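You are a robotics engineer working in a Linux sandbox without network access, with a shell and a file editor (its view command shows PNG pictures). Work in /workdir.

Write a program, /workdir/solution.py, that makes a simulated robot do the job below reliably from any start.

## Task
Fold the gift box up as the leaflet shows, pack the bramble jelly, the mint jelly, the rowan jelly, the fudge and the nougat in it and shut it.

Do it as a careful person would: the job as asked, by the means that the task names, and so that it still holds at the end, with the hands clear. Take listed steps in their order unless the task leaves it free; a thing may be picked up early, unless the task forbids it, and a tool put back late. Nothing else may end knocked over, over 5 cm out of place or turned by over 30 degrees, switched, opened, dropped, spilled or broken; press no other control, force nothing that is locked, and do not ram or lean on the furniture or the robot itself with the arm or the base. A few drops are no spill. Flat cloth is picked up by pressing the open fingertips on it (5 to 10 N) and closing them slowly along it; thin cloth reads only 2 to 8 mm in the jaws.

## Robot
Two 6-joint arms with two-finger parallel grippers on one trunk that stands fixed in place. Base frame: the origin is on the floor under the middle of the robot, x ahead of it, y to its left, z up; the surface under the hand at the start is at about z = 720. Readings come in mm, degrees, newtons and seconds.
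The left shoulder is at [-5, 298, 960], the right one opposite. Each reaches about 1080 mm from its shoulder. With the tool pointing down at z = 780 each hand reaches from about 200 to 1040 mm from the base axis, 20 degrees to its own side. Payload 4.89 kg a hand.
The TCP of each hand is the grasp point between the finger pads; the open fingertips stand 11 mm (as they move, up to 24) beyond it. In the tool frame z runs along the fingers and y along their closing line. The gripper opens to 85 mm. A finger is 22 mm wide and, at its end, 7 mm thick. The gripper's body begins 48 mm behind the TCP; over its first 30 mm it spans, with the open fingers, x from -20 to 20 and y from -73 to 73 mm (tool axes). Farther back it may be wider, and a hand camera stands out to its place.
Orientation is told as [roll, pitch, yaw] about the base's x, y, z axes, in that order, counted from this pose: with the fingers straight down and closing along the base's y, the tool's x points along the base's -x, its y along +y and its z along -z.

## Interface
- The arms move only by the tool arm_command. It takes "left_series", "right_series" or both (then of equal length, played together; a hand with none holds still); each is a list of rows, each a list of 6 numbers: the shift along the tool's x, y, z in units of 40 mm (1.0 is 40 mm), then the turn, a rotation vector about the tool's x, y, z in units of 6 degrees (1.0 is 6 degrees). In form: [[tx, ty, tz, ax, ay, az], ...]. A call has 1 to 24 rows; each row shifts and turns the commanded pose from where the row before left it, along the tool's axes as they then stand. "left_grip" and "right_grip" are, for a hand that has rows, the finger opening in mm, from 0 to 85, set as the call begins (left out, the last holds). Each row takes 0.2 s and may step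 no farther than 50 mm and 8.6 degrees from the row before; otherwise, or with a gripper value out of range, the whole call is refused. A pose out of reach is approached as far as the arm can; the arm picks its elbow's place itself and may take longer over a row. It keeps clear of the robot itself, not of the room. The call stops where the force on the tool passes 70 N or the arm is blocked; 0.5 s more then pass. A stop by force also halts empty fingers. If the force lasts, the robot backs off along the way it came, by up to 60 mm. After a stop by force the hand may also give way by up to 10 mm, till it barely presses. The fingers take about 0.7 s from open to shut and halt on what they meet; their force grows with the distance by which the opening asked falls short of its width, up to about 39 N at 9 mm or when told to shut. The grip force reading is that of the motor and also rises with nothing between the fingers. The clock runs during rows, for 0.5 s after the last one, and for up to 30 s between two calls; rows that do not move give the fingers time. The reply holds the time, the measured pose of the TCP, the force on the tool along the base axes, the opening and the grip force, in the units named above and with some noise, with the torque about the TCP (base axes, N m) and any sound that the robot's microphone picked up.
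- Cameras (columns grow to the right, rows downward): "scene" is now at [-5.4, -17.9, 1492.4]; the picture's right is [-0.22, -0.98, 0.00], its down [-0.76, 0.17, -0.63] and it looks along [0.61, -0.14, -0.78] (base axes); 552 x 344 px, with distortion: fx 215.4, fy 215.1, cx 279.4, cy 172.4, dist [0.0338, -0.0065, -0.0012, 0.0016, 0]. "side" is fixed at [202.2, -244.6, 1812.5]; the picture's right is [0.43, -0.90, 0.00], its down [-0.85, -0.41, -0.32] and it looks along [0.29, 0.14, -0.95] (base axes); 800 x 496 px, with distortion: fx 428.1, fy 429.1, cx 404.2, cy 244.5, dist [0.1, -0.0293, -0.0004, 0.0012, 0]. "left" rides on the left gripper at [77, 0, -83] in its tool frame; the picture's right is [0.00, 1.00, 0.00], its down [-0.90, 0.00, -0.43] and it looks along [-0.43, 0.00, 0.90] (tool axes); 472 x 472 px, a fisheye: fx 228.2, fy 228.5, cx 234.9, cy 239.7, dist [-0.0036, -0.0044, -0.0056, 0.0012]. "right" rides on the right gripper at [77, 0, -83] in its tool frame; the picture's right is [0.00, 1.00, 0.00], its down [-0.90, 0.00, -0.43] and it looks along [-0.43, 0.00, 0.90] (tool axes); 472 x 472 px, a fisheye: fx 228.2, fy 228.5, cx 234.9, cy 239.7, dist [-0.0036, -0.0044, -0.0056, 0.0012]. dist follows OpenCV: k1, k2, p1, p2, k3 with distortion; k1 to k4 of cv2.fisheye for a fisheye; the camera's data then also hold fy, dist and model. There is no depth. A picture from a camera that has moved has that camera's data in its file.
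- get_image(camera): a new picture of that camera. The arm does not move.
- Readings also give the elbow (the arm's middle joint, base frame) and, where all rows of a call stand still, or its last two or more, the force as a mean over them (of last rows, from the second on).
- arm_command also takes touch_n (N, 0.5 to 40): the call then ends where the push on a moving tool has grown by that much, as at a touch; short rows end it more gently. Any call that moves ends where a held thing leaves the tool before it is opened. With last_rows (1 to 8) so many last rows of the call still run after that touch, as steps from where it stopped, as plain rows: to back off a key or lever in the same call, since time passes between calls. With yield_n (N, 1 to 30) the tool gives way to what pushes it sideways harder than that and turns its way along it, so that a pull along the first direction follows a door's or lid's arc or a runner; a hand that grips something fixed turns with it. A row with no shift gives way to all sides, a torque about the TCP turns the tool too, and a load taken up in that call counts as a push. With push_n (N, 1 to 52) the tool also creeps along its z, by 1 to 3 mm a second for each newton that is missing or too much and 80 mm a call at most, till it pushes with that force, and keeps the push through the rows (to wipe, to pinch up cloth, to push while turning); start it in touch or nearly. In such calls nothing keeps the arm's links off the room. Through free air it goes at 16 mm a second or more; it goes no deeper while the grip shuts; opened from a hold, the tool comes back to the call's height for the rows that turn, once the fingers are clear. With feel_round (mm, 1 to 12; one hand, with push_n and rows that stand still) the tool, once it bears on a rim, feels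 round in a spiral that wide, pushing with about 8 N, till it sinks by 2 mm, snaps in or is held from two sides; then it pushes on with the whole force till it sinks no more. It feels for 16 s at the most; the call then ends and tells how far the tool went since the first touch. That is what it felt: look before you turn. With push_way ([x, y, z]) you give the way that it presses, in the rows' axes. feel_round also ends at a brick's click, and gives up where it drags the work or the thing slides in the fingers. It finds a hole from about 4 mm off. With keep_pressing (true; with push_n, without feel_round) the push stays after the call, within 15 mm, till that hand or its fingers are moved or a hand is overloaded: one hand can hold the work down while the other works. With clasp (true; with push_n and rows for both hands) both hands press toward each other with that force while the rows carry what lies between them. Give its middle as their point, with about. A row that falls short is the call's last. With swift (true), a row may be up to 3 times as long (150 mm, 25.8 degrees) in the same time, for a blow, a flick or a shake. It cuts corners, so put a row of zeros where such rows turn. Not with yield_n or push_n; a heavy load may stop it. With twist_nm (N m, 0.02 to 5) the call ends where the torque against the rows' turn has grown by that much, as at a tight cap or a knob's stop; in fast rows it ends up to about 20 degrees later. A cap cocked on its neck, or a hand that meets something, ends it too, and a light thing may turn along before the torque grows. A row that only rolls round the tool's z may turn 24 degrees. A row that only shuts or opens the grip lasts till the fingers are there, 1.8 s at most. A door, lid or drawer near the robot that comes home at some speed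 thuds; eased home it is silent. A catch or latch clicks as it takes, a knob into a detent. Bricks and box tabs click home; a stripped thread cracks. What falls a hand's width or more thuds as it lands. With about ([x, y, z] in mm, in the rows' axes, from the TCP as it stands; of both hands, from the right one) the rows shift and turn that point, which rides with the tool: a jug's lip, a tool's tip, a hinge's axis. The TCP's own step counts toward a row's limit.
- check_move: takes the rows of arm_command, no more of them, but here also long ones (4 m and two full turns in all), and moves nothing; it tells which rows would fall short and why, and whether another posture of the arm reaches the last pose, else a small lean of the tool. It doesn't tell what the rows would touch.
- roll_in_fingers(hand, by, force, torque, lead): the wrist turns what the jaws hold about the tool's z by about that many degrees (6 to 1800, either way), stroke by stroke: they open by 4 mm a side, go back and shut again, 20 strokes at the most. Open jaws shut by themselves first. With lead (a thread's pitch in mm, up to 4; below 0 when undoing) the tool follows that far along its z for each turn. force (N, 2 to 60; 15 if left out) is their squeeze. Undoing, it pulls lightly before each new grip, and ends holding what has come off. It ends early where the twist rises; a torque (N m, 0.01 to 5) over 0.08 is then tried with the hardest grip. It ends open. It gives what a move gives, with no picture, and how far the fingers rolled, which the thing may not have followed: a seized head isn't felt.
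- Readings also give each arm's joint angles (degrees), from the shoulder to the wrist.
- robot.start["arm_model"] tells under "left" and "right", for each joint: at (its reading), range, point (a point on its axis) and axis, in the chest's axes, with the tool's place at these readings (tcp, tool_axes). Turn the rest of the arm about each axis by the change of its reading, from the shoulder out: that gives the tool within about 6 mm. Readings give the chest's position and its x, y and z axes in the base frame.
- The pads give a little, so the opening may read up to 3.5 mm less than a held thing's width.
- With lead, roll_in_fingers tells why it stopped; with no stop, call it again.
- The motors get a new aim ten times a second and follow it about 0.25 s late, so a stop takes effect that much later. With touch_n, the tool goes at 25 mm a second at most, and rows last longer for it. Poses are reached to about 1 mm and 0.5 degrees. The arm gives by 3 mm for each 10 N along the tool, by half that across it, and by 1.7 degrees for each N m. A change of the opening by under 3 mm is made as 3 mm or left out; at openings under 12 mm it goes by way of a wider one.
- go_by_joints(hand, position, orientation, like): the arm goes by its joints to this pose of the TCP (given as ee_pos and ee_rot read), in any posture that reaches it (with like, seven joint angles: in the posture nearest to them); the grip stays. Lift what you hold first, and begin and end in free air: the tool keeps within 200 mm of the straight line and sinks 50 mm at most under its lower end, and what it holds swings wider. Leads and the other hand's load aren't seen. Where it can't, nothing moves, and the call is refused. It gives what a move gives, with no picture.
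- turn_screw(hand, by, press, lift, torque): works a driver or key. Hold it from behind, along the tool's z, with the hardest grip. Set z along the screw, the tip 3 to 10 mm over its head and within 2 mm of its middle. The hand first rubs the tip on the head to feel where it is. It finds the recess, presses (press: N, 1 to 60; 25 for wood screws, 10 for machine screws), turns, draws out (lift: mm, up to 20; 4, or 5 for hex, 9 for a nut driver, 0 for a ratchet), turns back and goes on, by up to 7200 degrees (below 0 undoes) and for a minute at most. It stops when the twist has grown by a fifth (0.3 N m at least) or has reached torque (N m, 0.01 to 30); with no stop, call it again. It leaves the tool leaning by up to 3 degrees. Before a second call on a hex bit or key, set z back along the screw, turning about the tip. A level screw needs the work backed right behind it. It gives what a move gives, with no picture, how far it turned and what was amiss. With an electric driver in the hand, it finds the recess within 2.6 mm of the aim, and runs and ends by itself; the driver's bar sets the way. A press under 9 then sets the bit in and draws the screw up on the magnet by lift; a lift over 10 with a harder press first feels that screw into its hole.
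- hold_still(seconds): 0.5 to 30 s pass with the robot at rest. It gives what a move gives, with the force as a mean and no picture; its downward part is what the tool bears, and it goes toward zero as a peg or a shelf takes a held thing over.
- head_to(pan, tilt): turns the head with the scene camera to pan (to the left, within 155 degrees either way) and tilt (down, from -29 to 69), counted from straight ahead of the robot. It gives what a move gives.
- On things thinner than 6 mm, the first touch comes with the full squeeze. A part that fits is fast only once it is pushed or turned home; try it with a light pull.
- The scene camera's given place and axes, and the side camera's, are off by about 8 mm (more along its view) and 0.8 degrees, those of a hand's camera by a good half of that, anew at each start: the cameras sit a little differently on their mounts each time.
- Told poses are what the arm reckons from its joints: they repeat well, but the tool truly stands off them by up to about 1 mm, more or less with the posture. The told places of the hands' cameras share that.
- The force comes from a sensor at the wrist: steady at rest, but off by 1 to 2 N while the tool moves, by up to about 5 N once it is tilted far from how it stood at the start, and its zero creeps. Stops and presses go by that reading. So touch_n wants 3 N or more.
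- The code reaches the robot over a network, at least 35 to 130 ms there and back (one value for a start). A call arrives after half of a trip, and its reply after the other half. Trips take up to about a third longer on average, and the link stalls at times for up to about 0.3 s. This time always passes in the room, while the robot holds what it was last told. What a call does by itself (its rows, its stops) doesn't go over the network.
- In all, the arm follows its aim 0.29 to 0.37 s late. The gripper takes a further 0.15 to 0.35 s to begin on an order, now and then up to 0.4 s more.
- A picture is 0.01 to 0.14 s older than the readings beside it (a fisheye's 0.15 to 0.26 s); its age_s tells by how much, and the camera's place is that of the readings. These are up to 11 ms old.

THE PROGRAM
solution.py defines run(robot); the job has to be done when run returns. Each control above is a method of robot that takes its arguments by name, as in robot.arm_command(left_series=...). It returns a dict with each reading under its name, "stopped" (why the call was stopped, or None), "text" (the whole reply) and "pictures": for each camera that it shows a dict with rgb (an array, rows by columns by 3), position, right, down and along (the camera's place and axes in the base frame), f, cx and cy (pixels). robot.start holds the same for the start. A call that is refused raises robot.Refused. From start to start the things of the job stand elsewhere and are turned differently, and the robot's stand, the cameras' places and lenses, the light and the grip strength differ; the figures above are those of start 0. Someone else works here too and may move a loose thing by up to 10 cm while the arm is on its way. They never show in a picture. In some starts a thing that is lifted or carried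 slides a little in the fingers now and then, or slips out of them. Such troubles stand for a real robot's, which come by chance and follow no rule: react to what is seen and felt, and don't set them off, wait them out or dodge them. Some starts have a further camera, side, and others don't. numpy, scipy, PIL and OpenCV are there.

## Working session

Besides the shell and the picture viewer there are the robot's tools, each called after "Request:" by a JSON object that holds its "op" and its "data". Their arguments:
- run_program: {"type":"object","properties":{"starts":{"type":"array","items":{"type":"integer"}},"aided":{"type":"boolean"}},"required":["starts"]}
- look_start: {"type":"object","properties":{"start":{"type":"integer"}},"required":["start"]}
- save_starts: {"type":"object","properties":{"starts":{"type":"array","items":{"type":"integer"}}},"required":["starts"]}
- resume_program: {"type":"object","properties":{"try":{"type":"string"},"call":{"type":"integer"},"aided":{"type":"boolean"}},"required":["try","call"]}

Start 0 reads:
time_s: 0.0
left_ee_pos: [560.9, 1.8, 1062.1]
left_ee_rot: [0.0, -0.2, 0.0]
left_ft_force: [0.0, 0.0, 0.0]
left_torque: [0.0, 0.0, 0.0]
left_grip_width: 85.3
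left_gripper_force: 0.1
left_joint angles: [28.0, 20.6, 0.0, 77.3, 98.1, 90.1, 28.0]
left_elbow: [188.9, 344.1, 1358.1]
right_ee_pos: [556.0, -558.6, 1016.0]
right_ee_rot: [0.0, -0.1, 0.0]
right_ft_force: [0.0, 0.0, 0.0]
right_torque: [0.0, 0.0, 0.0]
right_grip_width: 85.3
right_gripper_force: 0.1
right_joint angles: [-30.7, 3.5, 0.0, 105.3, 108.8, 90.0, -30.8]
right_elbow: [86.1, -427.0, 1384.1]
chest position: [-0.0, 0.1, 960.2]
chest axes: [[1.0, 0.0004, 0.0], [-0.0004, 1.0, 0.0], [0.0, 0.0, 1.0]]
head pan, tilt: [-12.5, 51.2]
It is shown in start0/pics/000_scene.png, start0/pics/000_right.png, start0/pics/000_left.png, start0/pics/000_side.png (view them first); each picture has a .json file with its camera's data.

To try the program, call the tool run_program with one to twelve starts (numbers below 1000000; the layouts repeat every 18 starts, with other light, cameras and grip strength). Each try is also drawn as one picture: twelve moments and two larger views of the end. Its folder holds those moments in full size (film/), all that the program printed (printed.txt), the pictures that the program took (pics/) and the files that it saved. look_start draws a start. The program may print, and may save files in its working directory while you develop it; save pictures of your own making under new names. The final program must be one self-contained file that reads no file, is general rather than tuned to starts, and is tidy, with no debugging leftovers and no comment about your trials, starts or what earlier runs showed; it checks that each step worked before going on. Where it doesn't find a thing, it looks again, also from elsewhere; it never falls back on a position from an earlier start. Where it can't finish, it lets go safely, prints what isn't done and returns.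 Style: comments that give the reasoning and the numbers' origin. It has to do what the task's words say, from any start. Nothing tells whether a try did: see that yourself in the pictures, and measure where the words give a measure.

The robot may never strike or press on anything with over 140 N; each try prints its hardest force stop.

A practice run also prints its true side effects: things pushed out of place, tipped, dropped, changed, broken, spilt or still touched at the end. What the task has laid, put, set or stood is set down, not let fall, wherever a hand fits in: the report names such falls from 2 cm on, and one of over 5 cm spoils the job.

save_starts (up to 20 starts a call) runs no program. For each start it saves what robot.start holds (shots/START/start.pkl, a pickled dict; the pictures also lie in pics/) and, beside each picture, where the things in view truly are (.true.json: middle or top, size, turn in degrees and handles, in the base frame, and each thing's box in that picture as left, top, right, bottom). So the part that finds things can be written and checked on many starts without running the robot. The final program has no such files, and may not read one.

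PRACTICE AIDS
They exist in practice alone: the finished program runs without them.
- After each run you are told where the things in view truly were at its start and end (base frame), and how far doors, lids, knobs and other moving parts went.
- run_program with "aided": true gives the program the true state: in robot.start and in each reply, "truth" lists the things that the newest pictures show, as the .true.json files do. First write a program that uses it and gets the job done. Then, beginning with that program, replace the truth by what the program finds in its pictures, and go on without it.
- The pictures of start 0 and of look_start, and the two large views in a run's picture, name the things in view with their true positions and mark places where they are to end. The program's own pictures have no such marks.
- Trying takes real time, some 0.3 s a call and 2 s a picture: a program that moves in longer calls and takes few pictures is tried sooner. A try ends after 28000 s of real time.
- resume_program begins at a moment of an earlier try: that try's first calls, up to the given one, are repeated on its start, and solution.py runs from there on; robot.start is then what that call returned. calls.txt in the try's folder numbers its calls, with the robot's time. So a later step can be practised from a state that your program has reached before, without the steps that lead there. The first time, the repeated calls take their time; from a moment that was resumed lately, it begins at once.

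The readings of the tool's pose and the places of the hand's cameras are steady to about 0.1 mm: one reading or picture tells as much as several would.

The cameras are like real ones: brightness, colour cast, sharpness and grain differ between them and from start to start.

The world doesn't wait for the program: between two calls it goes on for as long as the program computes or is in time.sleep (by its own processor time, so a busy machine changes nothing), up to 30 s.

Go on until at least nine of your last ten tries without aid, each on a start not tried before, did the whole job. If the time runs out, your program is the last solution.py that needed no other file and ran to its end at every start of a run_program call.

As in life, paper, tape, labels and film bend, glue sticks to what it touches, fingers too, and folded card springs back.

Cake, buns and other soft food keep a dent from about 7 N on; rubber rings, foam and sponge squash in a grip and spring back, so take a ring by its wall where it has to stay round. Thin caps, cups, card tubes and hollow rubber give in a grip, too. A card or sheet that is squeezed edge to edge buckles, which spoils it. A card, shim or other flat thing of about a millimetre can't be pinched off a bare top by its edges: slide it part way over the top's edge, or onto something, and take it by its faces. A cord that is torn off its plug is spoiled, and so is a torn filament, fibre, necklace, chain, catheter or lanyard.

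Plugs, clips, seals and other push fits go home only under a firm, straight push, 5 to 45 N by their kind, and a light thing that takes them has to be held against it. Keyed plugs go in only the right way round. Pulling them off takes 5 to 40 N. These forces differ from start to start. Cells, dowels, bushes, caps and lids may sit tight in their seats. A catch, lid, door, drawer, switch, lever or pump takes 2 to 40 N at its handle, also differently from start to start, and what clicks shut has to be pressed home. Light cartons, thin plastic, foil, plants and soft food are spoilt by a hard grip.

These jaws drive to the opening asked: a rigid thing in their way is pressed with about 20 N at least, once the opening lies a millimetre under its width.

```bash
cd /workdir; ls -laR . | head -50; cat start0/pics/*.json; nproc; free -g; python3 -c "import cv2, numpy, scipy; print(cv2.__version__, numpy.__version__, scipy.__version__)"
```

```text
.:
total 16
drwxr-xr-x  4 agent agent 4096 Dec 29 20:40 .
drwxr-xr-x 22 root  root  4096 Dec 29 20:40 ..
drwxr-xr-x  2 agent agent 4096 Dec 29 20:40 pics
drwxr-xr-x  3 agent agent 4096 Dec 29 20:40 start0

./pics:
total 8
drwxr-xr-x 2 agent agent 4096 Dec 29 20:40 .
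drwxr-xr-x 4 agent agent 4096 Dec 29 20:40 ..

./start0:
total 12
drwxr-xr-x 3 agent agent 4096 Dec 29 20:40 .
drwxr-xr-x 4 agent agent 4096 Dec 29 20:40 ..
drwxr-xr-x 2 agent agent 4096 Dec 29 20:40 pics

./start0/pics:
total 1480
drwxr-xr-x 2 agent agent   4096 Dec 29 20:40 .
drwxr-xr-x 3 agent agent   4096 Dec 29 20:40 ..
-rw-r--r-- 1 agent agent    267 Jan  1  1970 000_left.json
-rw-r--r-- 1 agent agent 315541 Jan  1  1970 000_left.png
-rw-r--r-- 1 agent agent    273 Jan  1  1970 000_right.json
-rw-r--r-- 1 agent agent 306861 Jan  1  1970 000_right.png
-rw-r--r-- 1 agent agent    275 Jan  1  1970 000_scene.json
-rw-r--r-- 1 agent agent 285223 Jan  1  1970 000_scene.png
-rw-r--r-- 1 agent agent    273 Jan  1  1970 000_side.json
-rw-r--r-- 1 agent agent 575522 Jan  1  1970 000_side.png
{"position": [482.7, 2.4, 1145.5], "right": [-0.0005, 1.0, 0.0006], "down": [0.9015, 0.0002, 0.433], "along": [0.433, 0.0008, -0.9015], "f": 228.2, "cx": 234.9, "cy": 239.7, "fy": 228.5, "dist": [-0.0036, -0.0044, -0.0056, 0.0012], "model": "fisheye", "age_s": 0.246}{"position": [478.1, -559.0, 1099.2], "right": [-0.0004, 1.0, 0.0015], "down": [0.9025, -0.0002, 0.4306], "along": [0.4306, 0.0015, -0.9025], "f": 228.2, "cx": 234.9, "cy": 239.7, "fy": 228.5, "dist": [-0.0036, -0.0044, -0.0056, 0.0012], "model": "fisheye", "age_s": 0.254}{"position": [-5.4, -17.9, 1492.4], "right": [-0.2166, -0.9762, 0.0], "down": [-0.7604, 0.1687, -0.6272], "along": [0.6123, -0.1359, -0.7789], "f": 215.4, "cx": 279.4, "cy": 172.4, "fy": 215.1, "dist": [0.0338, -0.0065, -0.0012, 0.0016, 0], "model": "radial", "age_s": 0.019}{"position": [202.2, -244.6, 1812.5], "right": [0.4309, -0.9024, 0.0], "down": [-0.8541, -0.4078, -0.3227], "along": [0.2912, 0.1391, -0.9465], "f": 428.1, "cx": 404.2, "cy": 244.5, "fy":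 429.1, "dist": [0.1, -0.0293, -0.0004, 0.0012, 0], "model": "radial", "age_s": 0.031}2
               total        used        free      shared  buff/cache   available
Mem:               3           0           3           0           0           3
Swap:              0           0           0
4.12.0 2.3.5 1.16.1
```

View /workdir/start0/pics/000_scene.png

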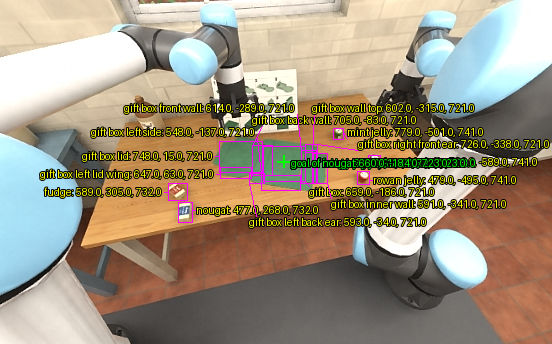

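View /workdir/start0/pics/000_side.png

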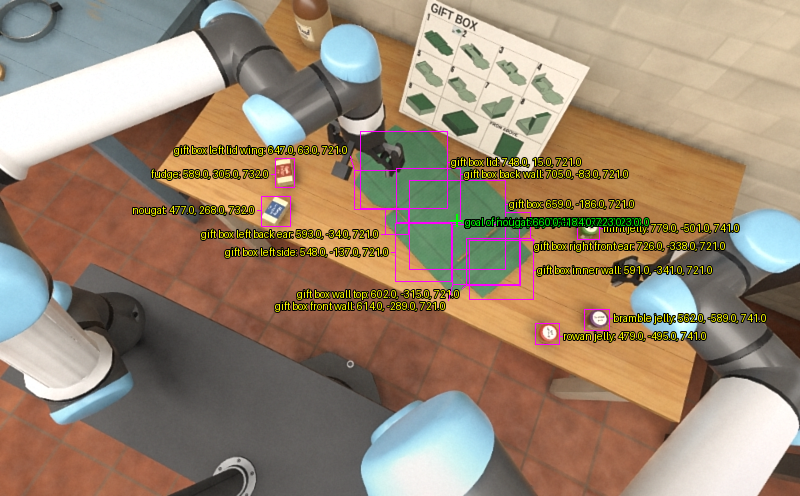

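View /workdir/start0/pics/000_left.png

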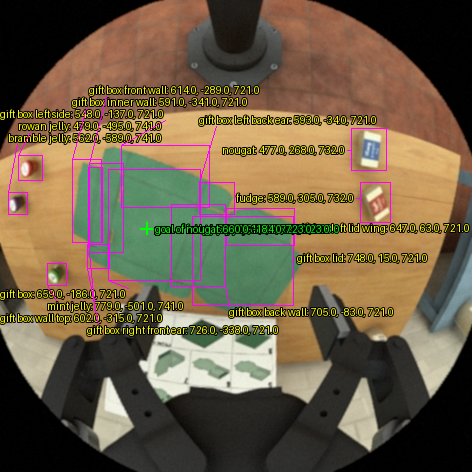

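View /workdir/start0/pics/000_right.png

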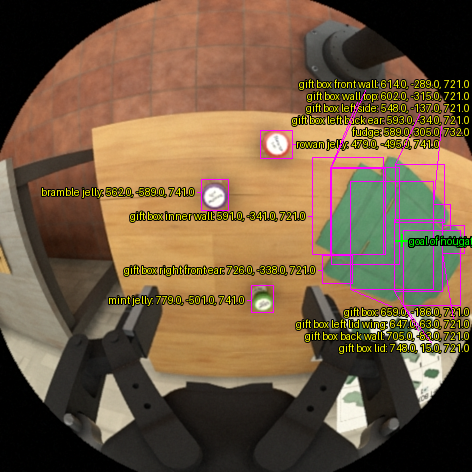

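Request:
{"op": "save_starts", "data": {"starts": [0,1,2,3,4,5,6,7,8,9,10,11,12,13,14,15,16,17]}}

```text
shots/0: start.pkl, pics/000_scene.true.json, pics/000_right.true.json, pics/000_left.true.json, pics/000_side.true.json
shots/1: start.pkl, pics/000_scene.true.json, pics/000_right.true.json, pics/000_left.true.json, pics/000_side.true.json
shots/2: start.pkl, pics/000_scene.true.json, pics/000_right.true.json, pics/000_left.true.json, pics/000_side.true.json
shots/3: start.pkl, pics/000_scene.true.json, pics/000_right.true.json, pics/000_left.true.json, pics/000_side.true.json
shots/4: start.pkl, pics/000_scene.true.json, pics/000_right.true.json, pics/000_left.true.json, pics/000_side.true.json
shots/5: start.pkl, pics/000_scene.true.json, pics/000_right.true.json, pics/000_left.true.json, pics/000_side.true.json
shots/6: start.pkl, pics/000_scene.true.json, pics/000_right.true.json, pics/000_left.true.json, pics/000_side.true.json
shots/7: start.pkl, pics/000_scene.true.json, pics/000_right.true.json, pics/000_left.true.json, pics/000_side.true.json
shots/8: start.pkl, pics/000_scene.true.json, pics/000_right.true.json, pics/000_left.true.json, pics/000_side.true.json
shots/9: start.pkl, pics/000_scene.true.json, pics/000_right.true.json, pics/000_left.true.json, pics/000_side.true.json
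shots/10: start.pkl, pics/000_scene.true.json, pics/000_right.true.json, pics/000_left.true.json, pics/000_side.true.json
shots/11: start.pkl, pics/000_scene.true.json, pics/000_right.true.json, pics/000_left.true.json, pics/000_side.true.json
shots/12: start.pkl, pics/000_scene.true.json, pics/000_right.true.json, pics/000_left.true.json, pics/000_side.true.json
shots/13: start.pkl, pics/000_scene.true.json, pics/000_right.true.json, pics/000_left.true.json, pics/000_side.true.json
shots/14: start.pkl, pics/000_scene.true.json, pics/000_right.true.json, pics/000_left.true.json, pics/000_side.true.json
shots/15: start.pkl, pics/000_scene.true.json, pics/000_right.true.json, pics/000_left.true.json, pics/000_side.true.json
shots/16: start.pkl, pics/000_scene.true.json, pics/000_right.true.json, pics/000_left.true.json, pics/000_side.true.json
shots/17: start.pkl, pics/000_scene.true.json, pics/000_right.true.json, pics/000_left.true.json, pics/000_side.true.json
```

```bash
cd /workdir; ls shots/0 shots/0/pics; cat shots/0/pics/000_side.true.json; echo; python3 -c "
import pickle
s=pickle.load(open('shots/0/start.pkl','rb'))
for k,v in s.items():
    if k!='pictures': print(k,v)
    else:
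        for c,p in v.items(): print(c,{a:(b if a!='rgb' else b.shape) for a,b in p.items()})
"
```

```text
shots/0:
pics
start.pkl

shots/0/pics:
000_left.json
000_left.png
000_left.true.json
000_right.json
000_right.png
000_right.true.json
000_scene.json
000_scene.png
000_scene.true.json
000_side.json
000_side.png
000_side.true.json
{"time_s": 0.0, "things": [{"name": "gift box", "centre": [659.0, -186.0, 721.0], "size": [193.0, 173.0, 3.0], "yaw": -24.0, "tilt": 0, "foot_top_z": [720.0, 723.0], "box": [409, 180, 505, 269]}, {"name": "bramble jelly", "centre": [562.0, -589.0, 741.0], "size": [43.0, 43.0, 42.0], "yaw": -60.0, "tilt": 0, "foot_top_z": [720.0, 762.0], "box": [584, 309, 609, 330]}, {"name": "gift box inside", "top": [660.0, -184.0, 723.0], "size": [166.0, 136.0], "yaw": -24.0}, {"name": "mint jelly", "centre": [779.0, -501.0, 741.0], "size": [43.0, 43.0, 42.0], "yaw": -50.0, "tilt": 0, "foot_top_z": [720.0, 762.0], "box": [577, 219, 599, 239]}, {"name": "rowan jelly", "centre": [479.0, -495.0, 741.0], "size": [43.0, 43.0, 42.0], "yaw": 26.0, "tilt": 0, "foot_top_z": [720.0, 762.0], "box": [535, 323, 559, 344]}, {"name": "fudge", "centre": [589.0, 305.0, 732.0], "size": [70.0, 42.0, 24.0], "yaw": -144.0, "tilt": 0, "foot_top_z": [720.0, 744.0], "box": [275, 158, 294, 187]}, {"name": "nougat", "centre": [477.0, 268.0, 732.0], "size": [70.0, 42.0, 24.0], "yaw": 178.0, "tilt": 0, "foot_top_z": [720.0, 744.0], "box": [261, 196, 290, 226]}, {"name": "gift box left back ear", "centre": [593.0, -34.0, 721.0], "handles": [[611.0, -18.0, 721.0]], "moves": "turns", "axis": [0.91, -0.4, 0.0], "pivot": [581.0, -60.0, 721.0], "now": 0.0, "shut_open": [90.0, 0.0], "box": [385, 209, 408, 234]}, {"name": "gift box left lid wing", "centre": [647.0, 63.0, 721.0], "handles":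 [[638.0, 80.0, 721.0]], "moves": "turns", "axis": [0.4, 0.91, 0.0], "pivot": [664.0, 52.0, 721.0], "now": 0.0, "shut_open": [90.0, 0.0], "box": [354, 170, 396, 209]}, {"name": "gift box left side", "centre": [548.0, -137.0, 721.0], "moves": "turns", "axis": [0.4, 0.91, 0.0], "pivot": [571.0, -147.0, 721.0], "now": 0.0, "shut_open": [90.0, 0.0], "box": [395, 223, 451, 281]}, {"name": "gift box inner wall", "centre": [591.0, -341.0, 721.0], "handles": [[584.0, -357.0, 721.0]], "moves": "turns", "axis": [-0.91, 0.4, 0.0], "pivot": [601.0, -318.0, 721.0], "now": -0.0, "shut_open": [90.0, 0.0], "box": [469, 240, 533, 299]}, {"name": "gift box back wall", "centre": [705.0, -83.0, 721.0], "moves": "turns", "axis": [0.91, -0.4, 0.0], "pivot": [694.0, -107.0, 721.0], "now": -0.0, "shut_open": [90.0, 0.0], "box": [396, 168, 460, 222]}, {"name": "gift box wall top", "centre": [602.0, -315.0, 721.0], "moves": "turns", "axis": [-0.91, 0.4, 0.0], "pivot": [604.0, -312.0, 721.0], "now": -0.0, "shut_open": [90.0, 0.0], "box": [466, 238, 520, 285]}, {"name": "gift box lid", "centre": [748.0, 15.0, 721.0], "moves": "turns", "axis": [0.91, -0.4, 0.0], "pivot": [715.0, -60.0, 721.0], "now": 0.0, "shut_open": [90.0, 0.0], "box": [360, 131, 447, 208]}, {"name": "gift box front wall", "centre": [614.0, -289.0, 721.0], "moves": "turns", "axis": [-0.91, 0.4, 0.0], "pivot": [624.0, -265.0, 721.0], "now": -0.0, "shut_open": [90.0, 0.0], "box": [452, 224, 519, 284]}, {"name": "gift box right front ear", "centre": [726.0, -338.0, 721.0], "handles": [[712.0, -357.0, 721.0]], "moves": "turns", "axis": [-0.91, 0.4, 0.0], "pivot": [738.0, -312.0, 721.0], "now": -0.0, "shut_open": [90.0, 0.0], "box": [505, 212, 530, 238]}]}
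stopped None
text time_s: 0.0
left_ee_pos: [560.9, 1.8, 1062.1]
left_ee_rot: [0.0, -0.2, 0.0]
left_ft_force: [0.0, 0.0, 0.0]
left_torque: [0.0, 0.0, 0.0]
left_grip_width: 85.3
left_gripper_force: 0.1
left_joint angles: [28.0, 20.6, 0.0, 77.3, 98.1, 90.1, 28.0]
left_elbow: [188.9, 344.1, 1358.1]
right_ee_pos: [556.0, -558.6, 1016.0]
right_ee_rot: [0.0, -0.1, 0.0]
right_ft_force: [0.0, 0.0, 0.0]
right_torque: [0.0, 0.0, 0.0]
right_grip_width: 85.3
right_gripper_force: 0.1
right_joint angles: [-30.7, 3.5, 0.0, 105.3, 108.8, 90.0, -30.8]
right_elbow: [86.1, -427.0, 1384.1]
chest position: [-0.0, 0.1, 960.2]
chest axes: [[1.0, 0.0004, 0.0], [-0.0004, 1.0, 0.0], [0.0, 0.0, 1.0]]
head pan, tilt: [-12.5, 51.2]
time_s 0.0
left_ee_pos [560.9, 1.8, 1062.1]
left_ee_rot [0.0, -0.2, 0.0]
left_ft_force [0.0, 0.0, 0.0]
left_torque [0.0, 0.0, 0.0]
left_grip_width 85.3
left_gripper_force 0.1
left_joint angles [28.0, 20.6, 0.0, 77.3, 98.1, 90.1, 28.0]
left_elbow [188.9, 344.1, 1358.1]
right_ee_pos [556.0, -558.6, 1016.0]
right_ee_rot [0.0, -0.1, 0.0]
right_ft_force [0.0, 0.0, 0.0]
right_torque [0.0, 0.0, 0.0]
right_grip_width 85.3
right_gripper_force 0.1
right_joint angles [-30.7, 3.5, 0.0, 105.3, 108.8, 90.0, -30.8]
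right_elbow [86.1, -427.0, 1384.1]
chest position [-0.0, 0.1, 960.2]
chest axes [[1.0, 0.0004, 0.0], [-0.0004, 1.0, 0.0], [0.0, 0.0, 1.0]]
head pan, tilt [-12.5, 51.2]
scene {'position': array([  -5.4,  -17.9, 1492.4]), 'right': array([-0.2166, -0.9762,  0.    ]), 'down': array([-0.7604,  0.1687, -0.6272]), 'along': array([ 0.6123, -0.1359, -0.7789]), 'f': 215.4, 'cx': 279.4, 'cy': 172.4, 'fy': 215.1, 'dist': array([ 0.0338, -0.0065, -0.0012,  0.0016,  0.    ]), 'model': 'radial', 'age_s': 0.019, 'rgb': (344, 552, 3)}
right {'position': array([ 478.1, -559. , 1099.2]), 'right': array([-4.0e-04,  1.0e+00,  1.5e-03]), 'down': array([ 9.025e-01, -2.000e-04,  4.306e-01]), 'along': array([ 0.4306,  0.0015, -0.9025]), 'f': 228.2, 'cx': 234.9, 'cy': 239.7, 'fy': 228.5, 'dist': array([-0.0036, -0.0044, -0.0056,  0.0012]), 'model': 'fisheye', 'age_s': 0.254, 'rgb': (472, 472, 3)}
left {'position': array([ 482.7,    2.4, 1145.5]), 'right': array([-5.e-04,  1.e+00,  6.e-04]), 'down': array([9.015e-01, 2.000e-04, 4.330e-01]), 'along': array([ 4.330e-01,  8.000e-04, -9.015e-01]), 'f': 228.2, 'cx': 234.9, 'cy': 239.7, 'fy': 228.5, 'dist': array([-0.0036, -0.0044, -0.0056,  0.0012]), 'model': 'fisheye', 'age_s': 0.246, 'rgb': (472, 472, 3)}
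side {'position': array([ 202.2, -244.6, 1812.5]), 'right': array([ 0.4309, -0.9024,  0.    ]), 'down': array([-0.8541, -0.4078, -0.3227]), 'along': array([ 0.2912,  0.1391, -0.9465]), 'f': 428.1, 'cx': 404.2, 'cy': 244.5, 'fy': 429.1, 'dist': array([ 0.1   , -0.0293, -0.0004,  0.0012,  0.    ]), 'model': 'radial', 'age_s': 0.031, 'rgb': (496, 800, 3)}
arm_model {'left': {'at': [28.04, 20.62, 0.0, 77.28, 98.08, 90.06, 28.05], 'range': [[-170.0, 170.0], [-95.0, 112.0], [0.0, 0.0], [2.0, 164.0], [-66.0, 273.0], [-170.0, 170.0], [-175.0, 175.0]], 'point': [[60.0, 420.0, 0.0], [-4.9, 298.2, 0.0], [-4.9, 298.2, 0.0], [188.8, 343.5, 397.8], [531.5, 161.0, 343.9], [471.8, 48.9, 343.9], [560.4, 1.8, 244.2]], 'axis': [[0.0, 0.0, -1.0], [0.47, 0.8826, 0.0], [0.0, 0.0, 0.0], [0.47, 0.8826, 0.0], [-0.47, -0.8826, 0.0], [0.8826, -0.47, 0.0032], [-0.0033, 0.0006, 1.0]], 'slides': [False, False, False, False, False, False, False], 'tcp': [560.9, 1.7, 102.2], 'tool_axes': [[-1.0, -0.0002, -0.0033], [-0.0002, 1.0, -0.0006], [0.0033, -0.0006, -1.0]]}, 'right': {'at': [-30.74, 3.49, 0.0, 105.3, 108.82, 89.95, -30.77], 'range': [[-170.0, 170.0], [-95.0, 112.0], [0.0, 0.0], [2.0, 164.0], [-66.0, 273.0], [-170.0, 170.0], [-175.0, 175.0]], 'point': [[60.0, -420.0, 0.0], [130.5, -301.4, 0.0], [130.5, -301.4, 0.0], [85.8, -427.2, 424.2], [404.8, -616.9, 298.0], [469.7, -507.8, 298.0], [555.7, -558.8, 198.0]], 'axis': [[0.0, 0.0, 1.0], [0.5112, 0.8595, 0.0], [0.0, 0.0, 0.0], [0.5112, 0.8595, 0.0], [-0.5112, -0.8595, 0.0], [-0.8595, 0.5112, -0.0006], [0.0009, 0.0004, -1.0]], 'slides': [False, False, False, False, False, False, False], 'tcp': [555.9, -558.8, 56.0], 'tool_axes': [[-1.0, -0.0004, -0.0009], [-0.0004, 1.0, 0.0004], [0.0009, 0.0004, -1.0]]}}
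```

```bash
cd /workdir; python3 -c "
from PIL import Image
im=Image.open('shots/0/pics/000_side.png').crop((330,0,620,310)).resize((1160,1240),Image.LANCZOS); im.save('pics/a.png')
import json,glob,os
for s in range(18):
    T={}
    for f in glob.glob(f'shots/{s}/pics/*.true.json'):
        for t in json.load(open(f))['things']: T[t['name']]=t
    print(s, os.path.exists(f'shots/{s}/pics/000_side.png'))
    for n,t in sorted(T.items()):
        if 'moves' not in t: print('   ',n,t.get('centre',t.get('top')),t['size'],t['yaw'])
    print('   ',[n[9:] for n,t in T.items() if 'moves' in t])
"
```

```text
0 True
    bramble jelly [562.0, -589.0, 741.0] [43.0, 43.0, 42.0] -60.0
    fudge [589.0, 305.0, 732.0] [70.0, 42.0, 24.0] -144.0
    gift box [659.0, -186.0, 721.0] [193.0, 173.0, 3.0] -24.0
    gift box inside [660.0, -184.0, 723.0] [166.0, 136.0] -24.0
    mint jelly [779.0, -501.0, 741.0] [43.0, 43.0, 42.0] -50.0
    nougat [477.0, 268.0, 732.0] [70.0, 42.0, 24.0] 178.0
    rowan jelly [479.0, -495.0, 741.0] [43.0, 43.0, 42.0] 26.0
    ['left back ear', 'left lid wing', 'left side', 'inner wall', 'back wall', 'wall top', 'lid', 'front wall', 'right front ear']
1 True
    bramble jelly [562.0, -370.0, 741.0] [43.0, 43.0, 42.0] 142.0
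    fudge [791.0, 158.0, 732.0] [70.0, 42.0, 24.0] 4.0
    gift box [795.0, -130.0, 721.0] [193.0, 173.0, 3.0] -174.0
    gift box inside [796.0, -131.0, 723.0] [166.0, 136.0] -174.0
    mint jelly [577.0, -502.0, 741.0] [43.0, 43.0, 42.0] -63.0
    nougat [629.0, 179.0, 732.0] [70.0, 42.0, 24.0] 96.0
    rowan jelly [699.0, -539.0, 741.0] [43.0, 43.0, 42.0] 79.0
    ['right lid wing', 'right back ear', 'right front ear', 'lid', 'lid flap', 'inner wall', 'back wall', 'wall top', 'right side']
2 True
    bramble jelly [578.0, -177.0, 741.0] [43.0, 43.0, 42.0] 86.0
    fudge [645.0, 425.0, 732.0] [70.0, 42.0, 24.0] -27.0
    gift box [683.0, 30.0, 721.0] [193.0, 173.0, 3.0] -25.0
    gift box inside [684.0, 32.0, 723.0] [166.0, 136.0] -25.0
    mint jelly [781.0, -275.0, 741.0] [43.0, 43.0, 42.0] 36.0
    nougat [960.0, 438.0, 732.0] [70.0, 42.0, 24.0] -96.0
    rowan jelly [686.0, -231.0, 741.0] [43.0, 43.0, 42.0] -153.0
    ['left lid wing', 'lid flap', 'lid', 'left back ear', 'inner wall', 'wall top', 'front wall', 'back wall', 'left front ear']
3 True
    bramble jelly [668.0, -356.0, 741.0] [43.0, 43.0, 42.0] -120.0
    fudge [610.0, 391.0, 732.0] [70.0, 42.0, 24.0] -85.0
    gift box [715.0, -112.0, 721.0] [193.0, 173.0, 3.0] 4.0
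    gift box inside [715.0, -110.0, 723.0] [166.0, 136.0] 4.0
    mint jelly [856.0, -330.0, 741.0] [43.0, 43.0, 42.0] -174.0
    nougat [587.0, 277.0, 732.0] [70.0, 42.0, 24.0] 139.0
    rowan jelly [767.0, -396.0, 741.0] [43.0, 43.0, 42.0] 10.0
    ['lid flap', 'lid', 'left lid wing', 'left front ear', 'right lid wing', 'back wall', 'left back ear', 'inner wall', 'wall top']
4 True
    bramble jelly [683.0, -218.0, 741.0] [43.0, 43.0, 42.0] 133.0
    fudge [807.0, 467.0, 732.0] [70.0, 42.0, 24.0] -3.0
    gift box [756.0, 79.0, 721.0] [193.0, 173.0, 3.0] 28.0
    gift box inside [755.0, 81.0, 723.0] [166.0, 136.0] 28.0
    mint jelly [634.0, -147.0, 741.0] [43.0, 43.0, 42.0] 102.0
    nougat [1008.0, 534.0, 732.0] [70.0, 42.0, 24.0] -124.0
    rowan jelly [956.0, -177.0, 741.0] [43.0, 43.0, 42.0] 61.0
    ['lid flap', 'lid', 'left lid wing', 'right lid wing', 'back wall', 'left back ear', 'left front ear', 'right back ear', 'left side']
5 True
    bramble jelly [534.0, -313.0, 741.0] [43.0, 43.0, 42.0] -77.0
    fudge [750.0, 505.0, 732.0] [70.0, 42.0, 24.0] 84.0
    gift box [651.0, -85.0, 721.0] [193.0, 173.0, 3.0] -16.0
    gift box inside [651.0, -83.0, 723.0] [166.0, 136.0] -16.0
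    mint jelly [660.0, -321.0, 741.0] [43.0, 43.0, 42.0] -140.0
    nougat [727.0, 339.0, 732.0] [70.0, 42.0, 24.0] 2.0
    rowan jelly [729.0, -427.0, 741.0] [43.0, 43.0, 42.0] -149.0
    ['inner wall', 'wall top', 'front wall', 'right front ear', 'left lid wing', 'left front ear', 'left back ear', 'right side', 'lid']
6 True
    bramble jelly [639.0, -256.0, 741.0] [43.0, 43.0, 42.0] 76.0
    fudge [775.0, 403.0, 732.0] [70.0, 42.0, 24.0] -109.0
    gift box [799.0, -60.0, 721.0] [193.0, 173.0, 3.0] -8.0
    gift box inside [800.0, -58.0, 723.0] [166.0, 136.0] -8.0
    mint jelly [701.0, -352.0, 741.0] [43.0, 43.0, 42.0] -115.0
    nougat [899.0, 429.0, 732.0] [70.0, 42.0, 24.0] 29.0
    rowan jelly [740.0, -453.0, 741.0] [43.0, 43.0, 42.0] -149.0
    ['inner wall', 'wall top', 'left front ear', 'left lid wing', 'front wall', 'lid flap', 'lid', 'left back ear', 'right front ear']
7 True
    bramble jelly [621.0, -339.0, 741.0] [43.0, 43.0, 42.0] 102.0
    fudge [779.0, 364.0, 732.0] [70.0, 42.0, 24.0] -37.0
    gift box [748.0, -156.0, 721.0] [193.0, 173.0, 3.0] 24.0
    gift box inside [747.0, -155.0, 723.0] [166.0, 136.0] 24.0
    mint jelly [781.0, -437.0, 741.0] [43.0, 43.0, 42.0] 7.0
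    nougat [898.0, 295.0, 732.0] [70.0, 42.0, 24.0] -10.0
    rowan jelly [851.0, -392.0, 741.0] [43.0, 43.0, 42.0] 159.0
    ['left side', 'left front ear', 'lid flap', 'lid', 'left lid wing', 'left back ear', 'right lid wing', 'back wall', 'front wall']
8 True
    bramble jelly [603.0, -516.0, 741.0] [43.0, 43.0, 42.0] 145.0
    fudge [920.0, 266.0, 732.0] [70.0, 42.0, 24.0] -22.0
    gift box [681.0, -118.0, 721.0] [193.0, 173.0, 3.0] 4.0
    gift box inside [681.0, -116.0, 723.0] [166.0, 136.0] 4.0
    mint jelly [887.0, -340.0, 741.0] [43.0, 43.0, 42.0] -55.0
    nougat [756.0, 344.0, 732.0] [70.0, 42.0, 24.0] 180.0
    rowan jelly [692.0, -398.0, 741.0] [43.0, 43.0, 42.0] -157.0
    ['inner wall', 'left front ear', 'wall top', 'front wall', 'left lid wing', 'lid', 'lid flap', 'back wall', 'left back ear']
9 True
    bramble jelly [736.0, -249.0, 741.0] [43.0, 43.0, 42.0] 6.0
    fudge [724.0, 503.0, 732.0] [70.0, 42.0, 24.0] -142.0
    gift box [770.0, 81.0, 721.0] [193.0, 173.0, 3.0] 5.0
    gift box inside [770.0, 83.0, 723.0] [166.0, 136.0] 5.0
    mint jelly [776.0, -421.0, 741.0] [43.0, 43.0, 42.0] 12.0
    nougat [847.0, 489.0, 732.0] [70.0, 42.0, 24.0] 38.0
    rowan jelly [974.0, -219.0, 741.0] [43.0, 43.0, 42.0] 171.0
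    ['left lid wing', 'left front ear', 'left back ear', 'lid', 'lid flap', 'inner wall', 'wall top', 'front wall', 'back wall']
10 True
    bramble jelly [592.0, -433.0, 741.0] [43.0, 43.0, 42.0] 179.0
    fudge [655.0, 289.0, 732.0] [70.0, 42.0, 24.0] -168.0
    gift box [667.0, -80.0, 721.0] [193.0, 173.0, 3.0] 27.0
    gift box inside [666.0, -78.0, 723.0] [166.0, 136.0] 27.0
    mint jelly [729.0, -502.0, 741.0] [43.0, 43.0, 42.0] 74.0
    nougat [887.0, 341.0, 732.0] [70.0, 42.0, 24.0] 138.0
    rowan jelly [513.0, -271.0, 741.0] [43.0, 43.0, 42.0] 109.0
    ['lid', 'lid flap', 'left lid wing', 'right lid wing', 'back wall', 'left back ear', 'right back ear', 'left front ear', 'inner wall']
11 True
    bramble jelly [634.0, -435.0, 741.0] [43.0, 43.0, 42.0] 129.0
    fudge [788.0, 468.0, 732.0] [70.0, 42.0, 24.0] -179.0
    gift box [630.0, -29.0, 721.0] [193.0, 173.0, 3.0] 32.0
    gift box inside [629.0, -27.0, 723.0] [166.0, 136.0] 32.0
    leaflet [928.0, 161.0, 853.0] [420.0, 193.0, 265.0] -82.0
    mint jelly [882.0, -152.0, 741.0] [43.0, 43.0, 42.0] -57.0
    nougat [582.0, 486.0, 732.0] [70.0, 42.0, 24.0] 58.0
    rowan jelly [786.0, -329.0, 741.0] [43.0, 43.0, 42.0] -51.0
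    ['left front ear', 'right lid wing', 'inner wall', 'wall top', 'right back ear', 'front wall', 'left side', 'lid']
12 True
    bramble jelly [672.0, -350.0, 741.0] [43.0, 43.0, 42.0] 75.0
    fudge [610.0, 478.0, 732.0] [70.0, 42.0, 24.0] -22.0
    gift box [661.0, -46.0, 721.0] [193.0, 173.0, 3.0] 3.0
    gift box inside [661.0, -44.0, 723.0] [166.0, 136.0] 3.0
    mint jelly [580.0, -340.0, 741.0] [43.0, 43.0, 42.0] -20.0
    nougat [743.0, 338.0, 732.0] [70.0, 42.0, 24.0] -72.0
    rowan jelly [832.0, -399.0, 741.0] [43.0, 43.0, 42.0] -95.0
    ['left lid wing', 'lid', 'left back ear', 'lid flap', 'back wall', 'left front ear', 'inner wall', 'wall top', 'front wall']
13 True
    bramble jelly [566.0, -392.0, 741.0] [43.0, 43.0, 42.0] 47.0
    fudge [606.0, 310.0, 732.0] [70.0, 42.0, 24.0] -125.0
    gift box [712.0, -84.0, 721.0] [193.0, 173.0, 3.0] -2.0
    gift box inside [712.0, -83.0, 723.0] [166.0, 136.0] -2.0
    mint jelly [852.0, -454.0, 741.0] [43.0, 43.0, 42.0] -39.0
    nougat [900.0, 342.0, 732.0] [70.0, 42.0, 24.0] 74.0
    rowan jelly [759.0, -348.0, 741.0] [43.0, 43.0, 42.0] 115.0
    ['left lid wing', 'left back ear', 'lid', 'back wall', 'left side', 'left front ear', 'inner wall', 'lid flap', 'wall top']
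14 True
    bramble jelly [765.0, -501.0, 741.0] [43.0, 43.0, 42.0] 167.0
    fudge [664.0, 337.0, 732.0] [70.0, 42.0, 24.0] -45.0
    gift box [723.0, -99.0, 721.0] [193.0, 173.0, 3.0] 17.0
    gift box inside [723.0, -97.0, 723.0] [166.0, 136.0] 17.0
    mint jelly [804.0, -330.0, 741.0] [43.0, 43.0, 42.0] 76.0
    nougat [984.0, 331.0, 732.0] [70.0, 42.0, 24.0] 18.0
    rowan jelly [877.0, -355.0, 741.0] [43.0, 43.0, 42.0] 131.0
    ['lid flap', 'left front ear', 'left lid wing', 'lid', 'left side', 'left back ear', 'right lid wing', 'back wall', 'inner wall']
15 True
    bramble jelly [941.0, -154.0, 741.0] [43.0, 43.0, 42.0] 126.0
    fudge [994.0, 289.0, 732.0] [70.0, 42.0, 24.0] -53.0
    gift box [742.0, -20.0, 721.0] [193.0, 173.0, 3.0] 16.0
    gift box inside [742.0, -19.0, 723.0] [166.0, 136.0] 16.0
    mint jelly [648.0, -323.0, 741.0] [43.0, 43.0, 42.0] 1.0
    nougat [671.0, 501.0, 732.0] [70.0, 42.0, 24.0] -11.0
    rowan jelly [728.0, -438.0, 741.0] [43.0, 43.0, 42.0] -111.0
    ['left front ear', 'lid', 'inner wall', 'lid flap', 'left lid wing', 'wall top', 'right lid wing', 'back wall', 'front wall']
16 True
    bramble jelly [528.0, -218.0, 741.0] [43.0, 43.0, 42.0] 165.0
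    fudge [635.0, 408.0, 732.0] [70.0, 42.0, 24.0] -141.0
    gift box [675.0, 70.0, 721.0] [193.0, 173.0, 3.0] -175.0
    gift box inside [675.0, 68.0, 723.0] [166.0, 136.0] -175.0
    mint jelly [620.0, -542.0, 741.0] [43.0, 43.0, 42.0] 85.0
    nougat [532.0, 277.0, 732.0] [70.0, 42.0, 24.0] 47.0
    rowan jelly [684.0, -491.0, 741.0] [43.0, 43.0, 42.0] 85.0
    ['inner wall', 'wall top', 'front wall', 'left front ear', 'right front ear', 'lid flap', 'right lid wing', 'left side', 'lid']
17 True
    bramble jelly [889.0, -393.0, 741.0] [43.0, 43.0, 42.0] 79.0
    fudge [658.0, 392.0, 732.0] [70.0, 42.0, 24.0] 6.0
    gift box [714.0, -151.0, 721.0] [193.0, 173.0, 3.0] -12.0
    gift box inside [714.0, -149.0, 723.0] [166.0, 136.0] -12.0
    mint jelly [605.0, -444.0, 741.0] [43.0, 43.0, 42.0] 64.0
    nougat [901.0, 219.0, 732.0] [70.0, 42.0, 24.0] 142.0
    rowan jelly [723.0, -415.0, 741.0] [43.0, 43.0, 42.0] 7.0
    ['left lid wing', 'left back ear', 'lid', 'left front ear', 'lid flap', 'back wall', 'left side', 'inner wall', 'wall top']
```

View /workdir/pics/a.png

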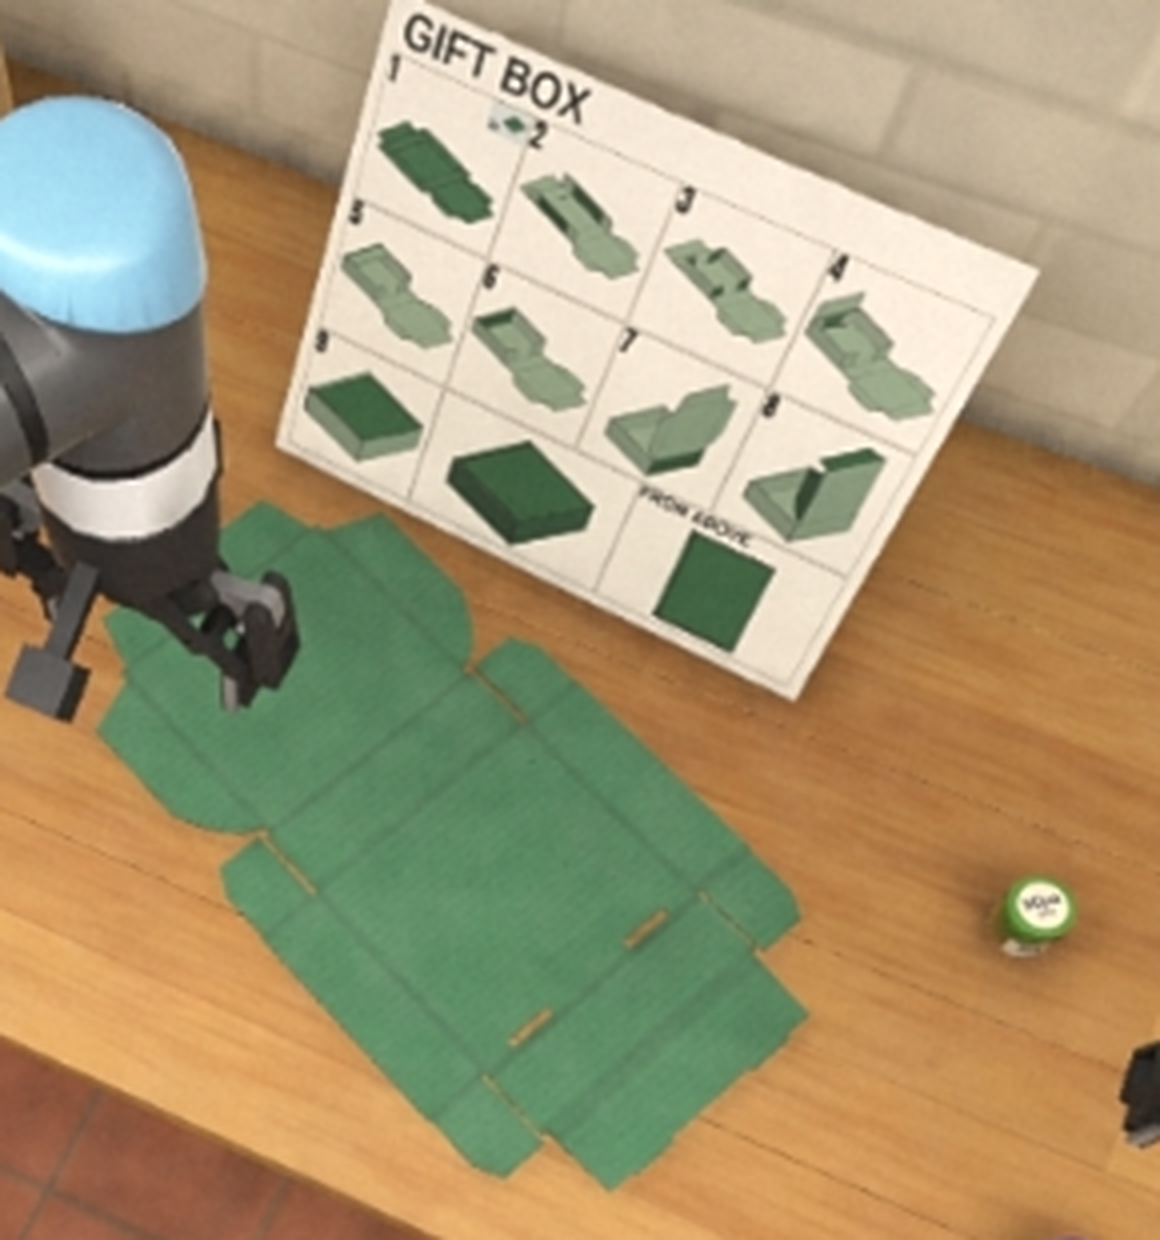

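```bash
cd /workdir; python3 -c "
from PIL import Image
for k in range(2):
    M=Image.new('RGB',(3*660,3*410))
    for i in range(9):
        s=k*9+i
        im=Image.open(f'shots/{s}/pics/000_side.png').resize((660,410),Image.LANCZOS); M.paste(im,((i%3)*660,(i//3)*410))
    M.save(f'pics/m{k}.png')
import json,glob,os,numpy as np
P={}
for s in range(18):
    T={}
    for f in glob.glob(f'shots/{s}/pics/*.true.json'):
        for t in json.load(open(f))['things']: T[t['name']]=t
    c=np.array(T['gift box inside']['top']); 
    ax=None
    a=np.radians(T['gift box inside']['yaw']); R=np.array([[np.cos(a),-np.sin(a),0],[np.sin(a),np.cos(a),0],[0,0,1]])
    for n,t in T.items():
        if 'moves' in t:
            P.setdefault(n,[]).append(np.r_[R.T@(np.array(t['centre'])-c),R.T@(np.array(t['pivot'])-c),R.T@np.array(t['axis']),R.T@(np.array(t.get('handles',[c])[0])-c),t['now'],t['shut_open']])
np.set_printoptions(precision=1,suppress=True,linewidth=200)
for n in sorted(P): print(n.ljust(28),len(P[n]),np.mean(P[n],0))
"
```

```text
gift box back wall           14 [  0.1 110.7  -2.    0.1  84.8  -2.    1.    0.    0.    0.    0.    0.    0.   90.    0. ]
gift box front wall          11 [  -0.3 -114.3   -2.    -0.2  -88.4   -2.    -1.     0.     0.     0.     0.     0.     0.    90.     0. ]
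gift box inner wall          16 [  -0.  -171.4   -2.     0.1 -146.3   -2.    -1.     0.     0.    -0.  -188.5   -2.     0.    90.     0. ]
gift box left back ear       14 [-121.8  110.    -2.  -122.6   81.3   -2.     1.    -0.     0.  -111.7  131.9   -2.     0.    90.     0. ]
gift box left front ear      16 [-122.1 -114.2   -2.  -122.8  -84.9   -2.    -1.     0.     0.  -111.9 -137.    -2.     0.    90.     0. ]
gift box left lid wing       15 [-111.6  220.9   -2.   -91.6  217.6   -2.     0.     1.     0.  -126.7  232.7   -2.     0.    90.     0. ]
gift box left side           8 [-122.1   -2.1   -2.   -96.4   -2.1   -2.    -0.     1.     0.     0.     0.     0.     0.    90.     0. ]
gift box lid                 18 [  0.2 217.6  -2.    0.2 135.7  -2.    1.   -0.    0.    0.    0.    0.    0.   90.    0. ]
gift box lid flap            15 [  0.2 320.   -2.    0.2 298.9  -2.    1.   -0.    0.    0.2 333.9  -2.    0.   90.    0. ]
gift box right back ear      4 [121.7 110.7  -2.  122.8  81.7  -2.    1.    0.    0.  117.7 132.3  -2.    0.   90.    0. ]
gift box right front ear     5 [ 122.4 -113.9   -2.   123.   -84.8   -2.    -1.     0.     0.   118.  -136.8   -2.     0.    90.     0. ]
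gift box right lid wing      9 [111.6 221.1  -2.   91.7 217.8  -2.    0.   -1.    0.  126.6 233.   -2.    0.   90.    0. ]
gift box right side          2 [122.5  -1.1  -2.   97.   -1.4  -2.    0.   -1.    0.    0.    0.    0.    0.   90.    0. ]
gift box wall top            14 [   0.1 -143.    -2.    -0.2 -139.3   -2.    -1.     0.     0.     0.     0.     0.     0.    90.     0. ]
```

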